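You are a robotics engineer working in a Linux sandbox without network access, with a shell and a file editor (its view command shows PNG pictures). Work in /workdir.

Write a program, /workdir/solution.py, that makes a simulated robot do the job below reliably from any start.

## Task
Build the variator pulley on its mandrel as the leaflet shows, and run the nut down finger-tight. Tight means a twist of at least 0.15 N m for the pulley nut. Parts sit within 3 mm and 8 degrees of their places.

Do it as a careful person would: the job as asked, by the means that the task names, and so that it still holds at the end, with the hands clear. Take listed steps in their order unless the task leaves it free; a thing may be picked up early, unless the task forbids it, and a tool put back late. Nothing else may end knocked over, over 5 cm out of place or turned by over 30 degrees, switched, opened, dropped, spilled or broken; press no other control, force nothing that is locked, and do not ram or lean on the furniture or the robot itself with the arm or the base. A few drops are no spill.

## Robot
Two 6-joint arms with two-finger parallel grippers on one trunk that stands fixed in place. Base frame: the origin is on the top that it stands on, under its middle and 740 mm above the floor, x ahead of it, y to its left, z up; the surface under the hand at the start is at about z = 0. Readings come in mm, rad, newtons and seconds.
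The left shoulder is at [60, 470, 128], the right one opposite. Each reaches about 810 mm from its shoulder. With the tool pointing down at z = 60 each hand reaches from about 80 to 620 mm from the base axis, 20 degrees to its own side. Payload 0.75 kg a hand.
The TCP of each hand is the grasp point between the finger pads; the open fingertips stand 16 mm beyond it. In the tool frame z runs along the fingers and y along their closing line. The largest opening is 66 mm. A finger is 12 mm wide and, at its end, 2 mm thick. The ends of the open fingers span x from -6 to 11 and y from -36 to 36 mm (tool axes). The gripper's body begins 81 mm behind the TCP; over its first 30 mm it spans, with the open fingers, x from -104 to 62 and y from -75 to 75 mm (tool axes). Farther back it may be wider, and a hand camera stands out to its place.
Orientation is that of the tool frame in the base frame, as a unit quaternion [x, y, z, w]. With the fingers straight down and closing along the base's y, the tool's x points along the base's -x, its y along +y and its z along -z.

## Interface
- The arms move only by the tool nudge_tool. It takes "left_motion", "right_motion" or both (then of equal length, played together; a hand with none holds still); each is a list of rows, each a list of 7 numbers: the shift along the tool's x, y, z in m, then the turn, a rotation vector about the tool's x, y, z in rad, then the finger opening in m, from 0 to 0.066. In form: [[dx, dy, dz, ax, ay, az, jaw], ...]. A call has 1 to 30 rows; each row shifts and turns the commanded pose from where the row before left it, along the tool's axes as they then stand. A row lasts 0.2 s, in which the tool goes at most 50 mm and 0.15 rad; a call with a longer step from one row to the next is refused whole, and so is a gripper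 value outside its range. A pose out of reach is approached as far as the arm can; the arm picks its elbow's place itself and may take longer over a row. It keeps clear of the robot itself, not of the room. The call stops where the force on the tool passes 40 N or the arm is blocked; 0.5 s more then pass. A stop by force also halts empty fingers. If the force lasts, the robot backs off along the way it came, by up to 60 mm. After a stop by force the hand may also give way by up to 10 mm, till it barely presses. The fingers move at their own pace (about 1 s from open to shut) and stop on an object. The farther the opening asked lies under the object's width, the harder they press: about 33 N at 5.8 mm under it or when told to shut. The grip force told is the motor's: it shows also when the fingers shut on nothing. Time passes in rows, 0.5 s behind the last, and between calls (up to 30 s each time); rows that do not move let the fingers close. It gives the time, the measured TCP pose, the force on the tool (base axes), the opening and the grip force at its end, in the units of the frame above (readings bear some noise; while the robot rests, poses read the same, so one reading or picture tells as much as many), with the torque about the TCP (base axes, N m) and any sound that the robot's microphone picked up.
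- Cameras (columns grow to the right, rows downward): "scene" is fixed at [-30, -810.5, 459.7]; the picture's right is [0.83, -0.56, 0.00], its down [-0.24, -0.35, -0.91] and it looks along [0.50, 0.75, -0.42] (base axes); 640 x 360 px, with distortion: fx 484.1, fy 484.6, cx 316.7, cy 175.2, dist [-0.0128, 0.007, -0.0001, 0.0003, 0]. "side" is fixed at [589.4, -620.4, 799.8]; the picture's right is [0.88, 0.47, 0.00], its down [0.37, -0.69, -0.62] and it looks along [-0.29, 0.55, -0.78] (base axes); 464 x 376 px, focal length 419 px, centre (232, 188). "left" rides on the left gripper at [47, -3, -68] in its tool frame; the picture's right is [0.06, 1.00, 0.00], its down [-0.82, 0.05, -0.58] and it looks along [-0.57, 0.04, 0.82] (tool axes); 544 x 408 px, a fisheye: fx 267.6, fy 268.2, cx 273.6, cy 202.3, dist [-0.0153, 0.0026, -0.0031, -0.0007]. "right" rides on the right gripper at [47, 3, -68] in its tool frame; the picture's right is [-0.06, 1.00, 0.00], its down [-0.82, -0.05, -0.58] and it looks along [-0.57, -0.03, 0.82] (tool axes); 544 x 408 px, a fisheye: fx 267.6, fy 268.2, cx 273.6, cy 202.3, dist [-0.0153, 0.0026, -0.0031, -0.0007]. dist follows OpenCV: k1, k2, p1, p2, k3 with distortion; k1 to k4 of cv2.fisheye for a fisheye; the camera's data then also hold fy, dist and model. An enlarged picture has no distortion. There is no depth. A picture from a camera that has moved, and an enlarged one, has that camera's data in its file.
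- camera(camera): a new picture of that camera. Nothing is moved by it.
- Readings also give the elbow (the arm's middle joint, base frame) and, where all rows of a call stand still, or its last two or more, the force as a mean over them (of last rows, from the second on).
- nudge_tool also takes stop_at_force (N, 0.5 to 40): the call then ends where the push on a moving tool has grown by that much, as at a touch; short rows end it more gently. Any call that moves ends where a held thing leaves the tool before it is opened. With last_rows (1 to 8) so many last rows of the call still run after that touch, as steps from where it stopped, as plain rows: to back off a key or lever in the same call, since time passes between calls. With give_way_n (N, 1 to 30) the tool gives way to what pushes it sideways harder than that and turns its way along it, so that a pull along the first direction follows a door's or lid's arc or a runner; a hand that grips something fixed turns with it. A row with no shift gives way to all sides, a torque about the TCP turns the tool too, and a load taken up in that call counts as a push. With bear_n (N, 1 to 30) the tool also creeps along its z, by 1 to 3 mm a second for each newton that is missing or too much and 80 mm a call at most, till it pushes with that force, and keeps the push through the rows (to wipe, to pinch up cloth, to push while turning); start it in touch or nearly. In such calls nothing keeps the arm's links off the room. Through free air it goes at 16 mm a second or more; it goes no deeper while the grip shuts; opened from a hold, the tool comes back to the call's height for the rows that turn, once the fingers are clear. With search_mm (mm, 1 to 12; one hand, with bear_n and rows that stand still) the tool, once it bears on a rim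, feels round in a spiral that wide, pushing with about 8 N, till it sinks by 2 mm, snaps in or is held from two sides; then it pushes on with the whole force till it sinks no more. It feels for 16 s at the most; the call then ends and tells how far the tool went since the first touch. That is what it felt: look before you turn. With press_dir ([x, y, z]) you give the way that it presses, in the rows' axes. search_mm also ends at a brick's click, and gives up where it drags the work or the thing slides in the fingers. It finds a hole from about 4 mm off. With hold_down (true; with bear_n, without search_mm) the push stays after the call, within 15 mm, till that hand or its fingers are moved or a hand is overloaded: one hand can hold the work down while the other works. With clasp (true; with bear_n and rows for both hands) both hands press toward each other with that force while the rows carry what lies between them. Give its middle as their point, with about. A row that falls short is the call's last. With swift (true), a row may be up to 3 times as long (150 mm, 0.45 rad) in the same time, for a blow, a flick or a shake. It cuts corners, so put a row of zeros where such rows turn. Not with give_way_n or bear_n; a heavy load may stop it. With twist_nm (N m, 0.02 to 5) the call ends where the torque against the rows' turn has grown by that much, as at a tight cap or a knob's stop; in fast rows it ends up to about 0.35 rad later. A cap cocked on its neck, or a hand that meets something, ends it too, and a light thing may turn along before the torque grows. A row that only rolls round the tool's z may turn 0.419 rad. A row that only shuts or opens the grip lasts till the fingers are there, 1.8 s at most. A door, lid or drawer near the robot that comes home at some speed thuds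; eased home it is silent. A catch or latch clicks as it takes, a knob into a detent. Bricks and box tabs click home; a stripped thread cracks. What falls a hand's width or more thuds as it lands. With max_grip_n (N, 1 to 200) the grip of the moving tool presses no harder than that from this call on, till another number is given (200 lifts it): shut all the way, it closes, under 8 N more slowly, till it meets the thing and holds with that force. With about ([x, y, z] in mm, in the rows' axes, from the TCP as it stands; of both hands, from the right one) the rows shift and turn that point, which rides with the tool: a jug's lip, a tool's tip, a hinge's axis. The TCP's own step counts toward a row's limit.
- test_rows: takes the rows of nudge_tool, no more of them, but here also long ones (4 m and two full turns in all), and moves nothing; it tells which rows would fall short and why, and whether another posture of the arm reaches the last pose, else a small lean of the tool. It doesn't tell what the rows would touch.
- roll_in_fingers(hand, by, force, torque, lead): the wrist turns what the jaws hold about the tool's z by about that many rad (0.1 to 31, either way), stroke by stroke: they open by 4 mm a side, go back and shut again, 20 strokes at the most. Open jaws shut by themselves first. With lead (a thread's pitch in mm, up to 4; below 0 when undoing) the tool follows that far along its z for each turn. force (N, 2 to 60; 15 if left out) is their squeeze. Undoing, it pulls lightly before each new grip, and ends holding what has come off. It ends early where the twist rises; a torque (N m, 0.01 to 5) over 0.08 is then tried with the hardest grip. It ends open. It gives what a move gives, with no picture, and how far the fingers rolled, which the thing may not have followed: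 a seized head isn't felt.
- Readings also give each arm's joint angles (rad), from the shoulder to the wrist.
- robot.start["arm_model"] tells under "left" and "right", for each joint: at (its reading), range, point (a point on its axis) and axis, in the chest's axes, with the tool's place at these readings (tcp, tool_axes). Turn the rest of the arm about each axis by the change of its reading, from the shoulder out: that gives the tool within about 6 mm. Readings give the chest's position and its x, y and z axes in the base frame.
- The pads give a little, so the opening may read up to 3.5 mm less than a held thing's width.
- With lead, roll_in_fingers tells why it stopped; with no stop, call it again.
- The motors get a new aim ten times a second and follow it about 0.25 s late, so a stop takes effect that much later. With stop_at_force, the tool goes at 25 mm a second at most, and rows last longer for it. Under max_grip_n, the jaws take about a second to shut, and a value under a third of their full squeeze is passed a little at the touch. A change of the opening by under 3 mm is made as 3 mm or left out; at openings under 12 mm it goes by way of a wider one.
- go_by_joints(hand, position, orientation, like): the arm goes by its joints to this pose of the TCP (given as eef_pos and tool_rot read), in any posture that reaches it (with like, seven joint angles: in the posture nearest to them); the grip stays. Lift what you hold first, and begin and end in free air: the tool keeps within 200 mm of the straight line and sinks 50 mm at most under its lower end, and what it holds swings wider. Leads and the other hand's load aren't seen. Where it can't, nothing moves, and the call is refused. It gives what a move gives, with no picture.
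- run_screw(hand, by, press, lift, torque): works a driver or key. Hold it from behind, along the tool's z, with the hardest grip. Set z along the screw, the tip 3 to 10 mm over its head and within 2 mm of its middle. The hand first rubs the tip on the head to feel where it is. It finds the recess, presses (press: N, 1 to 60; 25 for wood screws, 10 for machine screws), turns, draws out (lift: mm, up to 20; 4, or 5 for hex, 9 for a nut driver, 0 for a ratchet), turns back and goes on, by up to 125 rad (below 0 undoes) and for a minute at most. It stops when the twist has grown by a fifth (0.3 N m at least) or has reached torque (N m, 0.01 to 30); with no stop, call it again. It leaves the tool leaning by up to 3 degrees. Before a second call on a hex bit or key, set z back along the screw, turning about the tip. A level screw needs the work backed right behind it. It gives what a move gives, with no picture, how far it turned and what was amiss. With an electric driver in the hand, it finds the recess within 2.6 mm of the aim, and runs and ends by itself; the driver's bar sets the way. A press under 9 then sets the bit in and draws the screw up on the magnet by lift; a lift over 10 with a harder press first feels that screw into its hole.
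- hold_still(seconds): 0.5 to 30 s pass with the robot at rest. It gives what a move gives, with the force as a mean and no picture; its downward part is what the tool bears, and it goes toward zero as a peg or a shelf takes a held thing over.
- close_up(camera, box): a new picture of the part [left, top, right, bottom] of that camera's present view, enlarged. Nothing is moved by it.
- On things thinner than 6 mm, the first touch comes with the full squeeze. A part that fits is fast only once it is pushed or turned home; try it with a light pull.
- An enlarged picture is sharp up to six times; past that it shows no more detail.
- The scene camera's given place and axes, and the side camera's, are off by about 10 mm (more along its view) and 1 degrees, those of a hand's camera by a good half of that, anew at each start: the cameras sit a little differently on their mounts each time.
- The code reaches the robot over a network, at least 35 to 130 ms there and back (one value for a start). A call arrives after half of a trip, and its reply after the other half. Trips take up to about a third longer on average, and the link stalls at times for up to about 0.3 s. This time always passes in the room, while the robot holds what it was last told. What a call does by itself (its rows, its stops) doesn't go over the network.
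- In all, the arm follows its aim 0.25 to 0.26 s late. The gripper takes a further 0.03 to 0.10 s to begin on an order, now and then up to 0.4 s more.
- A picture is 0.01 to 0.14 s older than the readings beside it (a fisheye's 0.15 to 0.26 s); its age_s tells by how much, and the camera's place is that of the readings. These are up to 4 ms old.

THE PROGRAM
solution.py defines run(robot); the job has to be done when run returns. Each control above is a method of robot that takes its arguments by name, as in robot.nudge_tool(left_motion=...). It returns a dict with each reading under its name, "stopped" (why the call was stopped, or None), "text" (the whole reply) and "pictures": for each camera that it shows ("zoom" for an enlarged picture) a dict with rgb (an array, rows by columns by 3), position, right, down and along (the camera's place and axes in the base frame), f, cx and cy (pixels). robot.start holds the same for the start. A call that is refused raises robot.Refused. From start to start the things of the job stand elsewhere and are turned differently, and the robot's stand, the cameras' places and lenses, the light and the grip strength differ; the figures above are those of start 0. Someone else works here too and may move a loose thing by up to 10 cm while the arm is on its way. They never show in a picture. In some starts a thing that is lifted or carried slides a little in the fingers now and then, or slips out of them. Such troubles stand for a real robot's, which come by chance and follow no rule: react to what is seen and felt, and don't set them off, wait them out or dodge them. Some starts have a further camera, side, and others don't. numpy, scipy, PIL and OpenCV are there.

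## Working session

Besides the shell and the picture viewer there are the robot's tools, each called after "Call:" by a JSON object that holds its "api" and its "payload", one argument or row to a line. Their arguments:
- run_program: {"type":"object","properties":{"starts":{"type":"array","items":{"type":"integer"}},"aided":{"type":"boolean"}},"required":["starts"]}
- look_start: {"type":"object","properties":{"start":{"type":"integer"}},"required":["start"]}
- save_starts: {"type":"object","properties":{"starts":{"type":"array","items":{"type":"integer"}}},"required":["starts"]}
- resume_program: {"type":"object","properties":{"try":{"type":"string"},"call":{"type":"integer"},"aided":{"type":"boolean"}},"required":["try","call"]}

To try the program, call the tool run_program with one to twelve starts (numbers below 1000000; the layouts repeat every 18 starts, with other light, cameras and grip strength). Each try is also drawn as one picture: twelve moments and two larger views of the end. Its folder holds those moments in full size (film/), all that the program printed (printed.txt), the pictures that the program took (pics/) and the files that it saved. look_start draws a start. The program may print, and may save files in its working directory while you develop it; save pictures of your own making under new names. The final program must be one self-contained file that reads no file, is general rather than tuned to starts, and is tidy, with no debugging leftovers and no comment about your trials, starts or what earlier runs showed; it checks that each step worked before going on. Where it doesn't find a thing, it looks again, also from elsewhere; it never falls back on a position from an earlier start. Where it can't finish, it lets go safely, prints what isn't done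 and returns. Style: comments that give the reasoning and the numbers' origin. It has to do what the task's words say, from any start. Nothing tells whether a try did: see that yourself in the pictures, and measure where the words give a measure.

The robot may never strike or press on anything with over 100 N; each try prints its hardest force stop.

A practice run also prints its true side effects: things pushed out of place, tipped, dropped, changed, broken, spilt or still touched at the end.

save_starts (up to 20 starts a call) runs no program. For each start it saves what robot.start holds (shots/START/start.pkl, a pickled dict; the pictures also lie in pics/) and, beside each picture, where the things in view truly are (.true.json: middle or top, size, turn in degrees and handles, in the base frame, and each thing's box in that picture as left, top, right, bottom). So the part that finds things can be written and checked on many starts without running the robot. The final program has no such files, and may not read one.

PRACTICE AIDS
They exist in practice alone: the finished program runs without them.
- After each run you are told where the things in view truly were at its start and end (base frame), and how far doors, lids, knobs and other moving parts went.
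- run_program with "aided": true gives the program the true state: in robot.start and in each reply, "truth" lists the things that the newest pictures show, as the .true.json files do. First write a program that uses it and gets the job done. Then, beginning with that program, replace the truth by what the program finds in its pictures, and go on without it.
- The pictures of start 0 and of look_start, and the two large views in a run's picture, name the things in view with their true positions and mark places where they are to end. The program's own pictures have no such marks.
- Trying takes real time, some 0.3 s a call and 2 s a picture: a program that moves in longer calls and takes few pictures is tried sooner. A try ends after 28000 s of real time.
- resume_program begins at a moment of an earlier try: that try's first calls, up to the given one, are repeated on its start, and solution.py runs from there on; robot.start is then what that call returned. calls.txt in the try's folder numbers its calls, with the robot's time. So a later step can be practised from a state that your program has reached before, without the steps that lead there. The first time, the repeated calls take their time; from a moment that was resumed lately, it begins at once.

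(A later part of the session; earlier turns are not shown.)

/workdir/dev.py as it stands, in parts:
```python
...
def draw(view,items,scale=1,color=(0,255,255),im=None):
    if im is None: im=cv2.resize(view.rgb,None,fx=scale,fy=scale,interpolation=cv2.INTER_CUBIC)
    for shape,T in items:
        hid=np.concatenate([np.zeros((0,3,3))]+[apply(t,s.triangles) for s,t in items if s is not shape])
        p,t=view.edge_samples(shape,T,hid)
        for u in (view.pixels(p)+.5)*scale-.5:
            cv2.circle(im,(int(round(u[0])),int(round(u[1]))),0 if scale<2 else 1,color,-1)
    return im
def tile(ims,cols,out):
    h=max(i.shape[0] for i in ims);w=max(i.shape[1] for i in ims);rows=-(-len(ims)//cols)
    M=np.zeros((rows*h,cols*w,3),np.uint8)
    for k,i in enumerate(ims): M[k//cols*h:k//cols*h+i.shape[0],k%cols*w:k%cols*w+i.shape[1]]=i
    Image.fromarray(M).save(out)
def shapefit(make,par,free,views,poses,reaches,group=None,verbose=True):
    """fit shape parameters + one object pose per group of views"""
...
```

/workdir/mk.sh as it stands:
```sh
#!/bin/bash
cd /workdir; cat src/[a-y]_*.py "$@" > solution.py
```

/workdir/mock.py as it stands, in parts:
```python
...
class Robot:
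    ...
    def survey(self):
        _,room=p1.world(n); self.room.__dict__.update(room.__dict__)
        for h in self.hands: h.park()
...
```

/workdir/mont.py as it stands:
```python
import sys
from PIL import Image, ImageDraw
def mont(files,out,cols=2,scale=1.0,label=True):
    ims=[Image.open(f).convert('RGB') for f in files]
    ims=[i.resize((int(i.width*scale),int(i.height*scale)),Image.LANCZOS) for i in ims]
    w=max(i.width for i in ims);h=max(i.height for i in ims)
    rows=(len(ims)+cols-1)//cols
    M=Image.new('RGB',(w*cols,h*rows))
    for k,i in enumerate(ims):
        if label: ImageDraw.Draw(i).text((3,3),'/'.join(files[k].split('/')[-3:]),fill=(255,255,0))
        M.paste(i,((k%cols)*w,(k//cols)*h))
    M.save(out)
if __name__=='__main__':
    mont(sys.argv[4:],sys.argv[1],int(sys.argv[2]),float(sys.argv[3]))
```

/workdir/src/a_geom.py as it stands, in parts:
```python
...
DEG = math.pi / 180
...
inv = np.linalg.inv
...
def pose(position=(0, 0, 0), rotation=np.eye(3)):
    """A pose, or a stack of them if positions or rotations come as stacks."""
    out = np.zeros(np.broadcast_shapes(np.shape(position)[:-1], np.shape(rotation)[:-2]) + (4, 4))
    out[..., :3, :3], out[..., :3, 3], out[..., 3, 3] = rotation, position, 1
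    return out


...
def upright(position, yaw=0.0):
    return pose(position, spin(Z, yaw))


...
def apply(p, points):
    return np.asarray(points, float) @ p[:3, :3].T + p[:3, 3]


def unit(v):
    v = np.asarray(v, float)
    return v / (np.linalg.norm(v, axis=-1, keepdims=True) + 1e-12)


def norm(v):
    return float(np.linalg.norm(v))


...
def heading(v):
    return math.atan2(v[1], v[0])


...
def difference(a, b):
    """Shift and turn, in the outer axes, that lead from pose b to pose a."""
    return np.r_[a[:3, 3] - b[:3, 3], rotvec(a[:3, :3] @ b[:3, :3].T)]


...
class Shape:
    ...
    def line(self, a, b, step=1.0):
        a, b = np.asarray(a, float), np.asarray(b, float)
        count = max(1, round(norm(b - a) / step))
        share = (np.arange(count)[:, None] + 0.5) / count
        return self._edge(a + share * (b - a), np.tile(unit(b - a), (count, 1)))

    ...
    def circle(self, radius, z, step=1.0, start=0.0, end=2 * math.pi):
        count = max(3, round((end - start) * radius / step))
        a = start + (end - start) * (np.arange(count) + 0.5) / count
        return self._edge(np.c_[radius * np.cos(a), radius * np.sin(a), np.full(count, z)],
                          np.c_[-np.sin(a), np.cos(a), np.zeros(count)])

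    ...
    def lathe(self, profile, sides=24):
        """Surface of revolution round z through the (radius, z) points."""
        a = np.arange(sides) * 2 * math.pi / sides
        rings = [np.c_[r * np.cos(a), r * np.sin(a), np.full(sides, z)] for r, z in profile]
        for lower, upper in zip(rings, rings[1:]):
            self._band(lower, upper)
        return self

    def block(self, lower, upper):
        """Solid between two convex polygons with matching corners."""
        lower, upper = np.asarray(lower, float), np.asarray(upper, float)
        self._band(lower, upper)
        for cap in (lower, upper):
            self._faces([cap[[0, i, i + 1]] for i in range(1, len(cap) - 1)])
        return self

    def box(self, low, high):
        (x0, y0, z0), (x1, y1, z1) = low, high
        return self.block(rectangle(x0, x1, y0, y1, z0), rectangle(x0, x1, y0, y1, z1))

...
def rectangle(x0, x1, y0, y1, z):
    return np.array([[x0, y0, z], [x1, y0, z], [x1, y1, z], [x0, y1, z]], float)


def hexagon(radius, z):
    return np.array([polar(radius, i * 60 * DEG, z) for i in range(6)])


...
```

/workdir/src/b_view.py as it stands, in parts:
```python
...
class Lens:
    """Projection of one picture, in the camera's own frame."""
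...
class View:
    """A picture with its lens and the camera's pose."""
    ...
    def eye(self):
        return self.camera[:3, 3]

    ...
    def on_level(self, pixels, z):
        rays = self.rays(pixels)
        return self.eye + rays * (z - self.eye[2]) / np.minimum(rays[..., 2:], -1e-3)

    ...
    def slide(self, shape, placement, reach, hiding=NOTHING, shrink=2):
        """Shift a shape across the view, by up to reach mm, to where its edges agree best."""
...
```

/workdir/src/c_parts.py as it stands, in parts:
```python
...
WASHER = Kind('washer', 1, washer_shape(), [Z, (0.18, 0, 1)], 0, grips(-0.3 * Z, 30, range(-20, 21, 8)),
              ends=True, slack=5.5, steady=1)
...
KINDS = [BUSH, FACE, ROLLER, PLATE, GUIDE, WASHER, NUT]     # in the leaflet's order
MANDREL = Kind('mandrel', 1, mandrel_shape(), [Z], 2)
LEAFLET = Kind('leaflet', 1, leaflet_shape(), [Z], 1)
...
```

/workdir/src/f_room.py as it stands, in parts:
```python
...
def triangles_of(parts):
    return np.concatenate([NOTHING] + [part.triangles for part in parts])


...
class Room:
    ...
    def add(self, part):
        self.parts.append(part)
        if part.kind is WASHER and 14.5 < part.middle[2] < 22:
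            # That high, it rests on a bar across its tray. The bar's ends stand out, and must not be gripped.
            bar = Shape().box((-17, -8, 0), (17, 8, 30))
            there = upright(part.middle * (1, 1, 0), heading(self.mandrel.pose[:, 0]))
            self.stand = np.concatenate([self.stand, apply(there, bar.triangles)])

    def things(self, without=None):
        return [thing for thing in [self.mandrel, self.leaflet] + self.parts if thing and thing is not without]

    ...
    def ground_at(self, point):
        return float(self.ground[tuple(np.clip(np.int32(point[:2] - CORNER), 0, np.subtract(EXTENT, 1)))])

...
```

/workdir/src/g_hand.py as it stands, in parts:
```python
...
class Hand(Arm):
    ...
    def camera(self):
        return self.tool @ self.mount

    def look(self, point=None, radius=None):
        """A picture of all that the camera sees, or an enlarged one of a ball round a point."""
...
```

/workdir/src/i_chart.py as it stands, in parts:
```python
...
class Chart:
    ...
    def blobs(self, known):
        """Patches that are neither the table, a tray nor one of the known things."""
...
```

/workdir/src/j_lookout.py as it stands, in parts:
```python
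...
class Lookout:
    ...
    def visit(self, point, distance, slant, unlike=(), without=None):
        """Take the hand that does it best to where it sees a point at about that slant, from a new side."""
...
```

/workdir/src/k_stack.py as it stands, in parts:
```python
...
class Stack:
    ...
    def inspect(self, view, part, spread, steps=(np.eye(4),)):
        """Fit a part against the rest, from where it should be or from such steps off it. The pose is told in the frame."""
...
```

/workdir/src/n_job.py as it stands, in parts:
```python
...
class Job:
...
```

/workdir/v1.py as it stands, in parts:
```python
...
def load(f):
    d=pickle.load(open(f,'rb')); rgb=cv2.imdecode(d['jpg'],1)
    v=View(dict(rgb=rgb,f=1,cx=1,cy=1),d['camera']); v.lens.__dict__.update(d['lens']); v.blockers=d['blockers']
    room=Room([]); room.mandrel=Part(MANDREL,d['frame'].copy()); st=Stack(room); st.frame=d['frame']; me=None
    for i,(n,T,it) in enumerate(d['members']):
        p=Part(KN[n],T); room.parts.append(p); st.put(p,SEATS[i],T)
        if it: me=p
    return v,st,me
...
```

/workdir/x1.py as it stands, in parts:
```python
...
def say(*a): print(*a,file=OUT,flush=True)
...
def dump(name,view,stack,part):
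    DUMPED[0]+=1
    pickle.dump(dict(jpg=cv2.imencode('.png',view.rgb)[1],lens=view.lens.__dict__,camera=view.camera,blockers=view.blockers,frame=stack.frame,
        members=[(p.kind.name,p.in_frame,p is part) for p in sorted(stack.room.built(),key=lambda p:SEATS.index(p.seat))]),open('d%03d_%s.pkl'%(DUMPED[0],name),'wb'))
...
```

View /workdir/v/a.jpg

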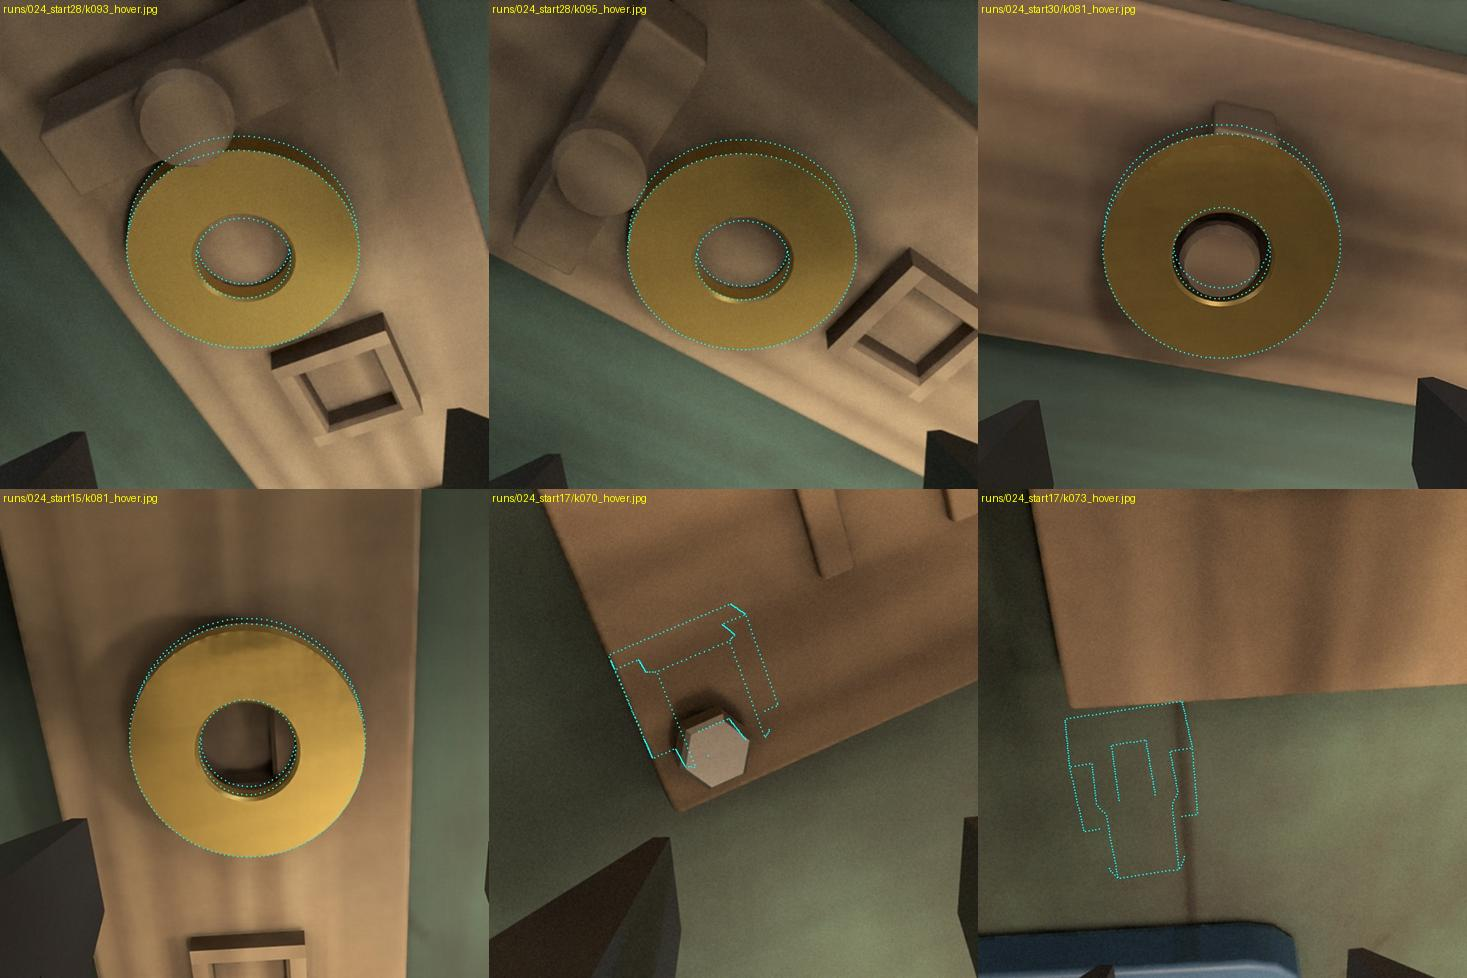

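```bash
cd /workdir; f(){ ls runs/$1/pics/0[23]*_right.png | sed -n "$2p"; }; python mont.py v/a.jpg 3 1.0 $(f 024_start28 2) $(f 024_start30 2) $(f 024_start15 2) $(f 024_start17 2) $(f 024_start17 1) $(f 024_start14 2)
```

```text
(no output)
```

View /workdir/v/a.jpg

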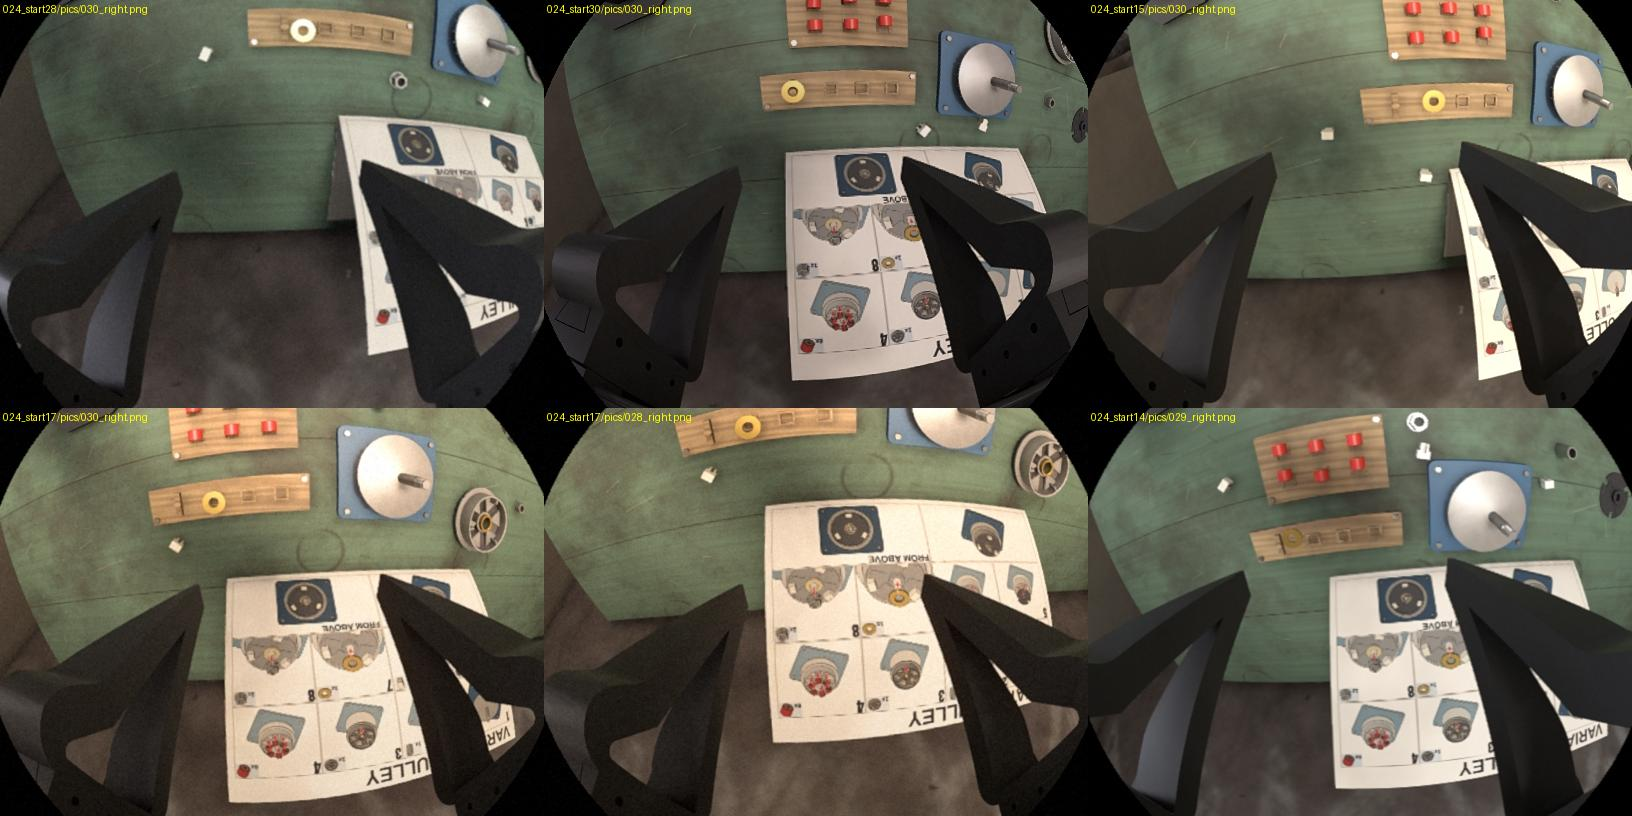

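```bash
cd /workdir; cp -r src old/src_024; cat > x2.py <<'EOF'

def pack(view): return dict(jpg=cv2.imencode('.png',view.rgb)[1],lens=view.lens.__dict__,camera=view.camera,blockers=view.blockers)
def run(robot):
    job=Job(robot); L=job.lookout; room=job.room; D=dict(examine=[],tray=[],charts=[])
    identify=L.identify
    def ident(view,place,kinds,tilt=2):
        hand=[h for h in job.hands if not h.parked][0]
        D['examine'].append((pack(view),hand.side,place,[k.name for k in kinds],len(room.parts)))
        return identify(view,place,kinds,tilt)
    L.identify=ident
    sweep=L.sweep
    def sw(charts):
        D['charts']=[(pack(c.view),c.hand.side) for c in charts]; CH.extend(charts); sweep(charts)
    CH=[]; L.sweep=sw
    L.survey()
    D['things']=[(p.kind.name,p.pose) for p in room.things()]; D['ground']=cv2.imencode('.png', np.uint16(room.ground * 10))[1]
    say('survey',[(p.kind.name, p.middle) for p in room.parts])
    known=np.concatenate([room.stand, triangles_of(room.things())]); done=[]
    for blob in sorted([b for c in CH for b in c.blobs(known)],key=lambda b:b.doubt):
        if room.ground_at(blob.place)<100 and all(norm(blob.place-d)>25 for d in done) and len(done)<5:
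            done.append(blob.place); place=blob.place*(1,1,0)+Z*room.ground_at(blob.place)
            with contextlib.suppress(Setback):
                hand=L.visit(place+Z*10,170,30); D['examine'].append((pack(hand.look(place+Z*10,36)),hand.side,place,['slide guide','steel bush','nut'],len(room.parts)))
    m=room.mandrel.pose[:3,3]
    for p,r in (((26,-260,10),60),((26,-160,10),60),((-80,-240,10),65),((-80,-170,10),65)):
        sides=[]
        for slant in (5,35):
            with contextlib.suppress(Setback):
                hand=L.visit(m+p,190,slant,sides); sides.append(unit(m+p-hand.camera[:3,3])); D['tray'].append((pack(hand.look(m+p,r)),hand.side,p))
    pickle.dump(D,open('data.pkl','wb'))
EOF
./mk.sh x1.py x2.py
```

```text
(no output)
```

Call:
{"api": "run_program", "payload": {
  "starts": [17,28,30,15,43,20]
}}

```text
start 17: the program ran to its end; ended at 312 s after 125 calls; force stops 0; side effects: none; picture: runs/025_start17/film.png
truly, at the start (base frame, mm): steel bush middle [186.0, -75.0, 17.0], turned 88.0 degrees; sliding pulley face middle [341.0, 120.0, 19.0], turned -106.0 degrees; ramp plate middle [141.0, 213.0, 5.0], turned -66.0 degrees; roller weight middle [191.0, -220.0, 17.0], turned -90.0 degrees; roller weight middle [191.0, -265.0, 17.0], turned -90.0 degrees; roller weight middle [191.0, -310.0, 17.0], turned -90.0 degrees; roller weight middle [229.0, -220.0, 17.0], turned -90.0 degrees; roller weight middle [229.0, -265.0, 17.0], turned -90.0 degrees; roller weight middle [229.0, -310.0, 17.0], turned -90.0 degrees; slide guide middle [137.0, -65.0, 10.0], turned -20.0 degrees; slide guide middle [39.0, -115.0, 10.0], turned -6.0 degrees; slide guide middle [373.0, -357.0, 10.0], turned 138.0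 degrees; thick washer middle [321.0, -296.0, 14.0], turned -107.0 degrees; pulley nut middle [303.0, 240.0, 7.0], turned 33.0 degrees; leaflet middle [532.0, -84.0, 133.0], turned -90.0 degrees
truly, at the end (base frame, mm): steel bush middle [186.0, -75.0, 17.0], turned 88.0 degrees; sliding pulley face middle [341.0, 120.0, 19.0], turned -106.0 degrees; ramp plate middle [141.0, 213.0, 5.0], turned -66.0 degrees; roller weight middle [191.0, -220.0, 17.0], turned -90.0 degrees; roller weight middle [191.0, -265.0, 17.0], turned -90.0 degrees; roller weight middle [191.0, -310.0, 17.0], turned -90.0 degrees; roller weight middle [229.0, -220.0, 17.0], turned -90.0 degrees; roller weight middle [229.0, -265.0, 17.0], turned -90.0 degrees; roller weight middle [229.0, -310.0, 17.0], turned -90.0 degrees; slide guide middle [137.0, -65.0, 10.0], turned -20.0 degrees; slide guide middle [39.0, -115.0, 10.0], turned -6.0 degrees; slide guide middle [373.0, -357.0, 10.0], turned 138.0 degrees; thick washer middle [321.0, -296.0, 14.0], turned -107.0 degrees; pulley nut middle [303.0, 240.0, 7.0], turned 33.0 degrees; leaflet middle [532.0, -84.0, 133.0], turned -90.0 degrees

start 28: the program ran to its end; ended at 276 s after 113 calls; force stops 0; side effects: none; picture: runs/025_start28/film.png
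truly, at the start (base frame, mm): steel bush middle [141.0, 44.0, 17.0], turned -116.0 degrees; sliding pulley face middle [211.0, 287.0, 19.0], turned 23.0 degrees; ramp plate middle [224.0, 496.0, 5.0], turned 143.0 degrees; roller weight middle [143.0, -70.0, 17.0], turned -89.0 degrees; roller weight middle [141.0, -115.0, 17.0], turned -90.0 degrees; roller weight middle [141.0, -160.0, 17.0], turned -90.0 degrees; roller weight middle [179.0, -70.0, 17.0], turned -90.0 degrees; roller weight middle [179.0, -115.0, 17.0], turned -90.0 degrees; roller weight middle [179.0, -160.0, 17.0], turned -90.0 degrees; slide guide middle [295.0, -290.0, 10.0], turned 61.0 degrees; slide guide middle [109.0, 5.0, 10.0], turned -174.0 degrees; slide guide middle [336.0, 130.0, 10.0], turned 162.0 degrees; thick washer middle [271.0, -171.0, 10.0], turned -97.0 degrees; pulley nut middle [330.0, -36.0, 7.0], turned 128.0 degrees; leaflet middle [484.0, 90.0, 133.0], turned -90.0 degrees
truly, at the end (base frame, mm): steel bush middle [141.0, 44.0, 17.0], turned -116.0 degrees; sliding pulley face middle [211.0, 287.0, 19.0], turned 23.0 degrees; ramp plate middle [224.0, 496.0, 5.0], turned 143.0 degrees; roller weight middle [143.0, -70.0, 17.0], turned -89.0 degrees; roller weight middle [141.0, -115.0, 17.0], turned -90.0 degrees; roller weight middle [141.0, -160.0, 17.0], turned -90.0 degrees; roller weight middle [179.0, -70.0, 17.0], turned -90.0 degrees; roller weight middle [179.0, -115.0, 17.0], turned -90.0 degrees; roller weight middle [179.0, -160.0, 17.0], turned -90.0 degrees; slide guide middle [295.0, -290.0, 10.0], turned 61.0 degrees; slide guide middle [109.0, 5.0, 10.0], turned -174.0 degrees; slide guide middle [336.0, 130.0, 10.0], turned 162.0 degrees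; thick washer middle [271.0, -171.0, 10.0], turned -97.0 degrees; pulley nut middle [330.0, -36.0, 7.0], turned 128.0 degrees; leaflet middle [484.0, 90.0, 133.0], turned -90.0 degrees

start 30: the program ran to its end; ended at 282 s after 113 calls; force stops 0; side effects: none; picture: runs/025_start30/film.png
truly, at the start (base frame, mm): steel bush middle [45.0, 324.0, 17.0], turned 5.0 degrees; sliding pulley face middle [169.0, 254.0, 19.0], turned 74.0 degrees; ramp plate middle [344.0, 382.0, 5.0], turned 153.0 degrees; roller weight middle [191.0, -120.0, 17.0], turned -90.0 degrees; roller weight middle [192.0, -165.0, 17.0], turned -87.0 degrees; roller weight middle [199.0, -210.0, 17.0], turned -94.0 degrees; roller weight middle [223.0, -120.0, 17.0], turned -88.0 degrees; roller weight middle [229.0, -165.0, 17.0], turned -90.0 degrees; roller weight middle [229.0, -210.0, 17.0], turned -90.0 degrees; slide guide middle [130.0, 70.0, 10.0], turned 46.0 degrees; slide guide middle [367.0, 57.0, 6.0], turned 118.0 degrees; slide guide middle [378.0, -58.0, 10.0], turned -128.0 degrees; thick washer middle [316.0, -244.0, 18.0], turned -89.0 degrees; pulley nut middle [310.0, 228.0, 7.0], turned 124.0 degrees; leaflet middle [504.0, -53.0, 133.0], turned -90.0 degrees
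truly, at the end (base frame, mm): steel bush middle [45.0, 324.0, 17.0], turned 5.0 degrees; sliding pulley face middle [169.0, 254.0, 19.0], turned 74.0 degrees; ramp plate middle [344.0, 382.0, 5.0], turned 153.0 degrees; roller weight middle [191.0, -120.0, 17.0], turned -90.0 degrees; roller weight middle [192.0, -165.0, 17.0], turned -87.0 degrees; roller weight middle [199.0, -210.0, 17.0], turned -94.0 degrees; roller weight middle [223.0, -120.0, 17.0], turned -88.0 degrees; roller weight middle [229.0, -165.0, 17.0], turned -90.0 degrees; roller weight middle [229.0, -210.0, 17.0], turned -90.0 degrees; slide guide middle [130.0, 70.0, 10.0], turned 46.0 degrees; slide guide middle [367.0, 57.0, 6.0], turned 118.0 degrees; slide guide middle [378.0, -58.0, 10.0], turned -128.0 degrees; thick washer middle [316.0, -244.0, 18.0], turned -89.0 degrees; pulley nut middle [310.0, 228.0, 7.0], turned 124.0 degrees; leaflet middle [504.0, -53.0, 133.0], turned -90.0 degrees

start 15: the program ran to its end; ended at 259 s after 108 calls; force stops 0; side effects: none; picture: runs/025_start15/film.png
truly, at the start (base frame, mm): steel bush middle [126.0, 262.0, 17.0], turned 112.0 degrees; sliding pulley face middle [325.0, 406.0, 19.0], turned 169.0 degrees; ramp plate middle [474.0, 370.0, 5.0], turned 91.0 degrees; roller weight middle [241.0, -70.0, 17.0], turned -90.0 degrees; roller weight middle [241.0, -115.0, 17.0], turned -90.0 degrees; roller weight middle [241.0, -160.0, 17.0], turned -90.0 degrees; roller weight middle [271.0, -70.0, 17.0], turned -90.0 degrees; roller weight middle [279.0, -115.0, 17.0], turned -90.0 degrees; roller weight middle [279.0, -160.0, 17.0], turned -90.0 degrees; slide guide middle [180.0, 151.0, 10.0], turned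 161.0 degrees; slide guide middle [476.0, -158.0, 10.0], turned -14.0 degrees; slide guide middle [396.0, -288.0, 10.0], turned -9.0 degrees; thick washer middle [364.0, -143.0, 14.0], turned -95.0 degrees; pulley nut middle [194.0, 59.0, 7.0], turned -111.0 degrees; leaflet middle [567.0, 92.0, 133.0], turned -90.0 degrees
truly, at the end (base frame, mm): steel bush middle [126.0, 262.0, 17.0], turned 112.0 degrees; sliding pulley face middle [325.0, 406.0, 19.0], turned 169.0 degrees; ramp plate middle [474.0, 370.0, 5.0], turned 91.0 degrees; roller weight middle [241.0, -70.0, 17.0], turned -90.0 degrees; roller weight middle [241.0, -115.0, 17.0], turned -90.0 degrees; roller weight middle [241.0, -160.0, 17.0], turned -90.0 degrees; roller weight middle [271.0, -70.0, 17.0], turned -90.0 degrees; roller weight middle [279.0, -115.0, 17.0], turned -90.0 degrees; roller weight middle [279.0, -160.0, 17.0], turned -90.0 degrees; slide guide middle [180.0, 151.0, 10.0], turned 161.0 degrees; slide guide middle [476.0, -158.0, 10.0], turned -14.0 degrees; slide guide middle [396.0, -288.0, 10.0], turned -9.0 degrees; thick washer middle [364.0, -143.0, 14.0], turned -95.0 degrees; pulley nut middle [194.0, 59.0, 7.0], turned -111.0 degrees; leaflet middle [567.0, 92.0, 133.0], turned -90.0 degrees

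start 43: the program ran to its end; ended at 405 s after 152 calls; force stops 0; side effects: none; picture: runs/025_start43/film.png
truly, at the start (base frame, mm): steel bush middle [332.0, 207.0, 17.0], turned -57.0 degrees; sliding pulley face middle [208.0, 309.0, 19.0], turned 175.0 degrees; ramp plate middle [377.0, 472.0, 5.0], turned 92.0 degrees; roller weight middle [141.0, -70.0, 17.0], turned -90.0 degrees; roller weight middle [141.0, -115.0, 17.0], turned -90.0 degrees; roller weight middle [141.0, -160.0, 17.0], turned -90.0 degrees; roller weight middle [179.0, -70.0, 17.0], turned -90.0 degrees; roller weight middle [179.0, -115.0, 17.0], turned -90.0 degrees; roller weight middle [179.0, -160.0, 17.0], turned -90.0 degrees; slide guide middle [106.0, 79.0, 10.0], turned 28.0 degrees; slide guide middle [346.0, -212.0, 10.0], turned 96.0 degrees; slide guide middle [-45.0, -60.0, 10.0], turned 108.0 degrees; thick washer middle [267.0, -194.0, 18.0], turned -90.0 degrees; pulley nut middle [327.0, -40.0, 7.0], turned -60.0 degrees; leaflet middle [471.0, 30.0, 133.0], turned -89.0 degrees
truly, at the end (base frame, mm): steel bush middle [332.0, 207.0, 17.0], turned -57.0 degrees; sliding pulley face middle [208.0, 309.0, 19.0], turned 175.0 degrees; ramp plate middle [377.0, 472.0, 5.0], turned 92.0 degrees; roller weight middle [141.0, -70.0, 17.0], turned -90.0 degrees; roller weight middle [141.0, -115.0, 17.0], turned -90.0 degrees; roller weight middle [141.0, -160.0, 17.0], turned -90.0 degrees; roller weight middle [179.0, -70.0, 17.0], turned -90.0 degrees; roller weight middle [179.0, -115.0, 17.0], turned -90.0 degrees; roller weight middle [179.0, -160.0, 17.0], turned -90.0 degrees; slide guide middle [106.0, 79.0, 10.0], turned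 28.0 degrees; slide guide middle [346.0, -212.0, 10.0], turned 96.0 degrees; slide guide middle [-45.0, -60.0, 10.0], turned 108.0 degrees; thick washer middle [267.0, -194.0, 18.0], turned -90.0 degrees; pulley nut middle [327.0, -40.0, 7.0], turned -60.0 degrees; leaflet middle [471.0, 30.0, 133.0], turned -89.0 degrees

start 20: the program ran to its end; ended at 278 s after 117 calls; force stops 0; side effects: none; picture: runs/025_start20/film.png
truly, at the start (base frame, mm): steel bush middle [361.0, 169.0, 17.0], turned 111.0 degrees; sliding pulley face middle [195.0, 172.0, 19.0], turned -125.0 degrees; ramp plate middle [367.0, 467.0, 5.0], turned -171.0 degrees; roller weight middle [291.0, -120.0, 17.0], turned -90.0 degrees; roller weight middle [291.0, -165.0, 17.0], turned -90.0 degrees; roller weight middle [291.0, -210.0, 17.0], turned -90.0 degrees; roller weight middle [329.0, -120.0, 17.0], turned -90.0 degrees; roller weight middle [329.0, -165.0, 17.0], turned -90.0 degrees; roller weight middle [329.0, -210.0, 17.0], turned -96.0 degrees; slide guide middle [473.0, -39.0, 10.0], turned 177.0 degrees; slide guide middle [209.0, -155.0, 10.0], turned -106.0 degrees; slide guide middle [282.0, 52.0, 10.0], turned -154.0 degrees; thick washer middle [417.0, -244.0, 18.0], turned -90.0 degrees; pulley nut middle [243.0, 360.0, 7.0], turned -114.0 degrees; leaflet middle [608.0, 72.0, 133.0], turned -89.0 degrees
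truly, at the end (base frame, mm): steel bush middle [361.0, 169.0, 17.0], turned 111.0 degrees; sliding pulley face middle [195.0, 172.0, 19.0], turned -125.0 degrees; ramp plate middle [367.0, 467.0, 5.0], turned -171.0 degrees; roller weight middle [291.0, -120.0, 17.0], turned -90.0 degrees; roller weight middle [291.0, -165.0, 17.0], turned -90.0 degrees; roller weight middle [291.0, -210.0, 17.0], turned -90.0 degrees; roller weight middle [329.0, -120.0, 17.0], turned -90.0 degrees; roller weight middle [329.0, -165.0, 17.0], turned -90.0 degrees; roller weight middle [329.0, -210.0, 17.0], turned -96.0 degrees; slide guide middle [473.0, -39.0, 10.0], turned 177.0 degrees; slide guide middle [209.0, -155.0, 10.0], turned -106.0 degrees; slide guide middle [282.0, 52.0, 10.0], turned -154.0 degrees; thick washer middle [417.0, -244.0, 18.0], turned -90.0 degrees; pulley nut middle [243.0, 360.0, 7.0], turned -114.0 degrees; leaflet middle [608.0, 72.0, 133.0], turned -89.0 degrees
```

```bash
cd /workdir; cat >> dev.py <<'EOF'
def unpack(d):
    v=View.__new__(View); rgb=cv2.imdecode(d['jpg'],1); v.lens=Lens.__new__(Lens); v.lens.__dict__=d['lens']; v.camera=d['camera']; v.rgb=rgb
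    v.tone = cv2.GaussianBlur(np.sqrt(np.float32(rgb) + 4), (0, 0), 0.8); v.blockers=d['blockers']; v.maps={}; return v
KIND={k.name:k for k in KINDS+[MANDREL,LEAFLET]}
EOF
cat > t1.py <<'EOF'
from dev import *
ims=[]
for s in (28,15):
    D=pickle.load(open(f'runs/025_start{s}/data.pkl','rb')); m=D['things'][0][1]; print(m[:3,3],heading(m[:,0])/DEG)
    for d,side,p in D['tray'][:4]+D['tray'][4:8:2]: ims.append(unpack(d).rgb)
tile(ims,4,'v/a.jpg')
EOF
python t1.py
```

```text
[240.04  92.93   0.  ] 0.6120189165463907
[339.47  87.62   0.  ] -0.009350439238877604
```

View /workdir/v/a.jpg

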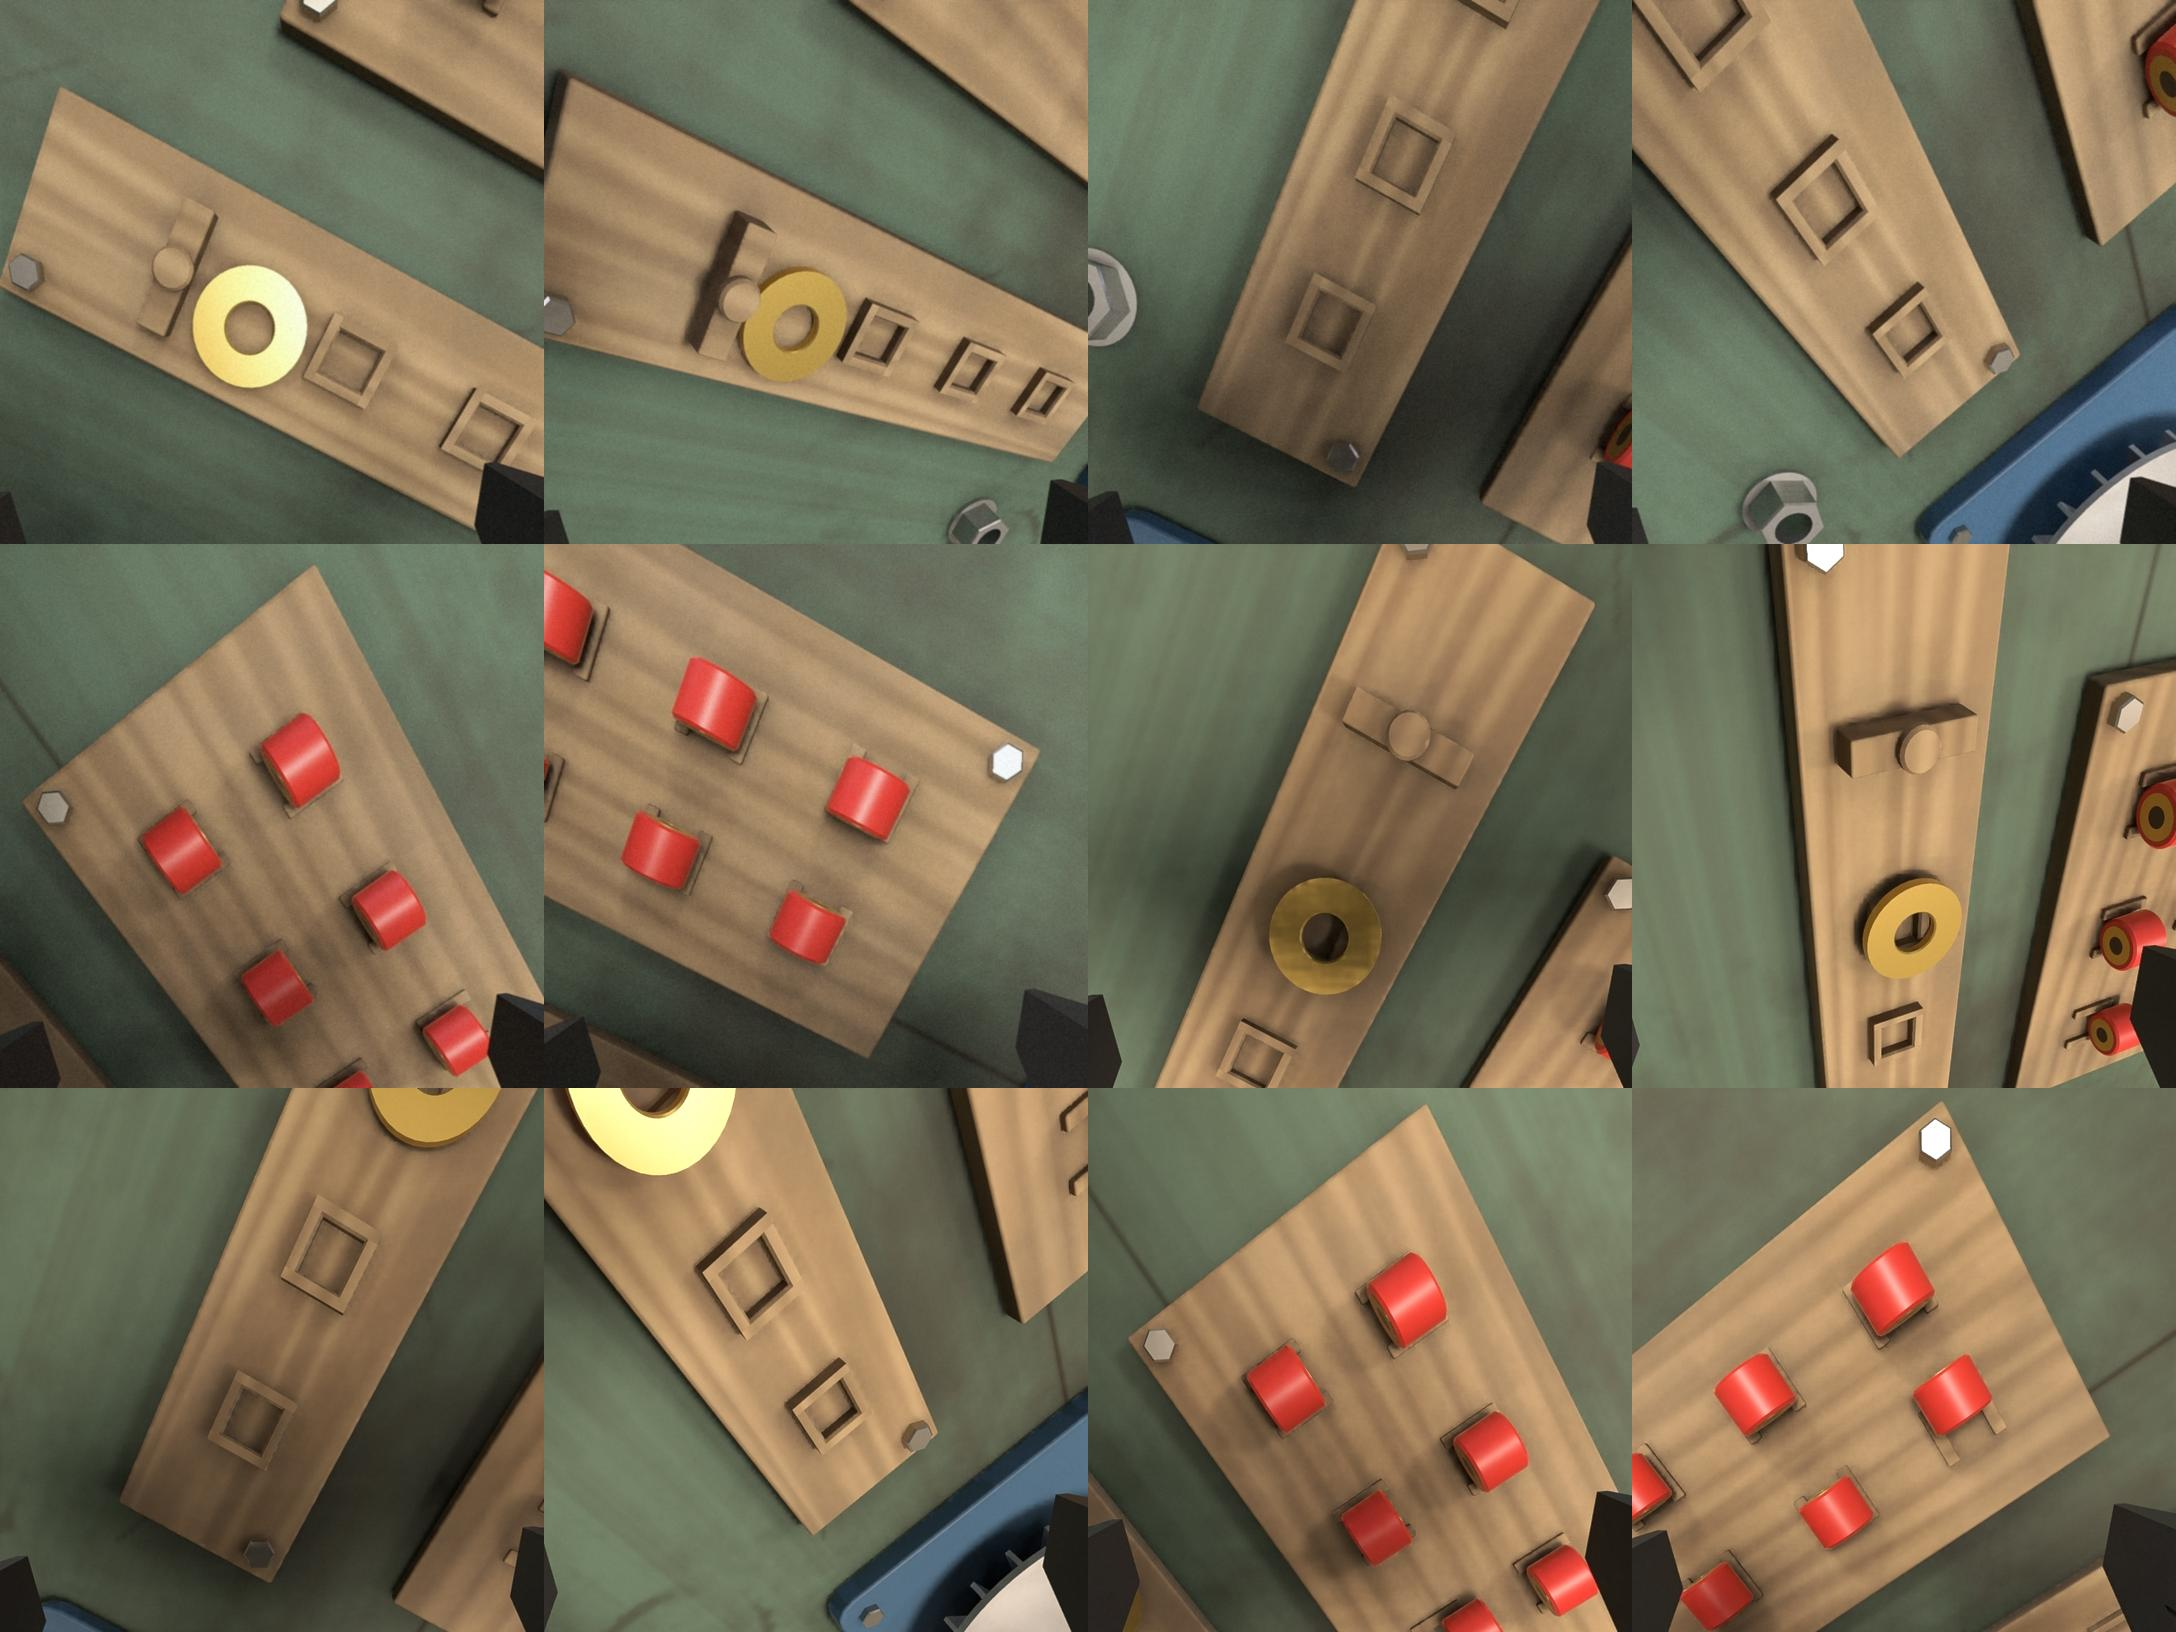

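```bash
cd /workdir; cat > t2.py <<'EOF'
from dev import *
def tray(w=25,l=110,h=8,by=-70,bw=17,bd=4,bh=16,pr=5.5,ph=20,p0=-23,pp=42,ox=8,oy=9,ix=5.5,iy=6.5,rh=12,sx=18,sy=103,sr=4.2,sh=11.5):
    s=Shape().box((-w,-l,0),(w,l,h))
    def outl(c,n):
        for a,b in zip(c,np.roll(c,-1,0)): s.line(a,b,norm(b-a)/n)
    outl(rectangle(-w,w,-l,l,h),50); outl(rectangle(-w,w,-l,l,0),50)
    s.box((-bw,by-bd,h),(bw,by+bd,bh)); outl(rectangle(-bw,bw,by-bd,by+bd,bh),15); outl(rectangle(-bw,bw,by-bd,by+bd,h),15)
    s.add(Shape().lathe([(pr,bh),(pr,ph),(0,ph)]).circle(pr,ph,2*math.pi*pr/30),pose((0,by,0)))
    for i in range(3):
        y=p0+pp*i
        for a,b,c,d in((-ox,-ix,-oy,oy),(ix,ox,-oy,oy),(-ox,ox,-oy,-iy),(-ox,ox,iy,oy)): s.box((a,y+c,h),(b,y+d,rh))
        for z in(h,rh): outl(rectangle(-ox,ox,y-oy,y+oy,z),10); outl(rectangle(-ix,ix,y-iy,y+iy,z),10)
    for k in(-1,1):
        c=apply(upright((k*sx,-k*sy,0),90*DEG),hexagon(sr,sh)); s.block(c-Z*(sh-h),c); outl(c,4)
    return s
import inspect
par={k:v.default for k,v in inspect.signature(tray).parameters.items()}
if __name__=='__main__':
    D=pickle.load(open(f'runs/025_start28/data.pkl','rb')); m=D['things'][0][1]
    V=[unpack(d) for d,_,_ in D['tray']]
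    def P(i,px,z): print(i,[apply(inv(m),V[i].on_level(np.array([p],float),z))[0,:2].round(1).tolist() for p in px])
    P(0,[(61,88),(0,292)],8); P(0,[(25,272)],11.5); P(0,[(187,198),(214,211),(166,335),(138,325)],16); P(0,[(173,268)],20);P(0,[(336,313),(391,341),(364,407),(308,378),(340,330),(377,349),(359,390),(321,371),(472,388)],12)
    P(2,[(111,408),(268,487)],8); P(2,[(255,455)],11.5); P(2,[(230,272),(289,300),(256,371),(197,342),(299,97),(366,130),(332,212),(268,180)],12)
    P(4,[(315,22),(23,255)],8); P(4,[(52,263)],11.5); P(5,[(495,205),(325,512)],8); P(5,[(463,217)],11.5)
EOF
python t2.py
```

```text
0 [[4.1, -326.9], [54.6, -326.4]]
0 [[46.5, -320.3]]
0 [[12.8, -287.5], [12.5, -280.4], [43.7, -279.8], [44.7, -287.3]]
0 [[28.4, -283.6]]
0 [[19.7, -242.9], [19.4, -227.0], [37.0, -225.0], [37.1, -241.9], [22.9, -240.0], [22.7, -229.2], [33.8, -228.3], [34.0, -239.6], [20.2, -202.3]]
2 [[52.2, -113.4], [3.0, -113.4]]
2 [[10.3, -120.7]]
2 [[36.1, -159.8], [19.8, -160.6], [19.8, -141.1], [36.9, -140.7], [37.3, -200.5], [20.2, -201.5], [19.3, -183.0], [36.4, -182.3]]
4 [[-126.3, -284.8], [-32.1, -285.4]]
4 [[-37.7, -278.9]]
5 [[-130.3, -176.6], [-8.2, -168.0]]
5 [[-123.0, -190.0]]
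```

```bash
cd /workdir; cat > t3.py <<'EOF'
from t2 import *
par.update(l=106.5,by=-63.6,bw=16,bd=3.7,p0=-14,ox=8.5,oy=9.3,sx=18,sy=99.7)
V=[];P=[];M=[]
for s in (28,15,17,30):
    D=pickle.load(open(f'runs/025_start{s}/data.pkl','rb')); m=D['things'][0][1]
    for d,_,p in D['tray']:
        if p[0]>0:
            v=unpack(d); w=[T for n,T in D['things'] if n=='washer'][0]; v.blockers=np.concatenate([v.blockers,apply(w,WASHER.shape.triangles)])
            T=m@pose((28,-220,0)); T=v.slide(tray(**par),T,8)[1]; V.append(v); P.append(T); M.append(m)
par,P=shapefit(tray,par,[k for k in par],V,P,[8,5,3,2,2])
for T,m in zip(P,M): print(difference(inv(m)@T,np.eye(4))/[1,1,1,DEG,DEG,DEG])
tile([draw(v,[(tray(**par),T)]) for v,T in list(zip(V,P))[:6]],3,'v/a.jpg')
D=pickle.load(open(f'runs/025_start28/data.pkl','rb')); m=D['things'][0][1]; v=unpack(D['tray'][6][0])
print([apply(inv(m),v.on_level(np.array([p],float),z))[0,:2].round(1).tolist() for p,z in[((495,205),8),((325,512),8),((463,217),11.5)]])
EOF
OMP_NUM_THREADS=1 python t3.py
```

```text
match 0.79 rms 0.47 {'w': (24.97, 0.28), 'l': (107.93, 1.19), 'h': (6.84, 0.09), 'by': (-64.32, 0.71), 'bw': (15.96, 0.18), 'bd': (3.92, 0.05), 'bh': (14.97, 0.17), 'pr': (5.23, 0.06), 'ph': (17.34, 0.2), 'p0': (-13.72, 0.15), 'pp': (42.19, 0.47), 'ox': (8.84, 0.1), 'oy': (9.35, 0.1), 'ix': (6.36, 0.07), 'iy': (6.84, 0.08), 'rh': (11.2, 0.13), 'sx': (18.11, 0.2), 'sy': (101.04, 1.12), 'sr': (4.07, 0.05), 'sh': (10.84, 0.13)}
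[  28.49 -220.14   -0.15    0.06    0.05    0.01]
[  29.16 -220.23    0.21    0.06    0.56   -0.04]
[  28.29 -220.64    0.22   -0.22    0.42    0.05]
[  28.04 -219.75    0.51   -0.08    0.16   -0.1 ]
[  25.08 -220.51   -0.27   -0.13    0.43    0.05]
[  25.29 -219.49    0.18   -0.03   -0.12   -0.02]
[  26.28 -220.46    1.11   -0.46    0.61   -0.01]
[  25.71 -220.07    0.49   -0.18   -0.17    0.1 ]
[  28.23 -219.1     1.12    0.05    0.04   -0.06]
[  29.15 -219.94    0.55   -0.11   -0.23   -0.24]
[  28.32 -219.72    1.68   -0.12    0.25   -0.12]
[  27.54 -220.39    1.4    -0.02    0.04   -0.08]
[  27.41 -220.56    0.6     0.07   -0.     -0.03]
[  27.69 -219.73    0.68   -0.28   -0.18   -0.28]
[  27.6  -221.12    1.32   -0.27    0.37    0.06]
[  27.4  -220.85    1.39   -0.44   -0.18   -0.34]
[[-126.9, -126.5], [-32.3, -125.9], [-120.2, -132.8]]
```

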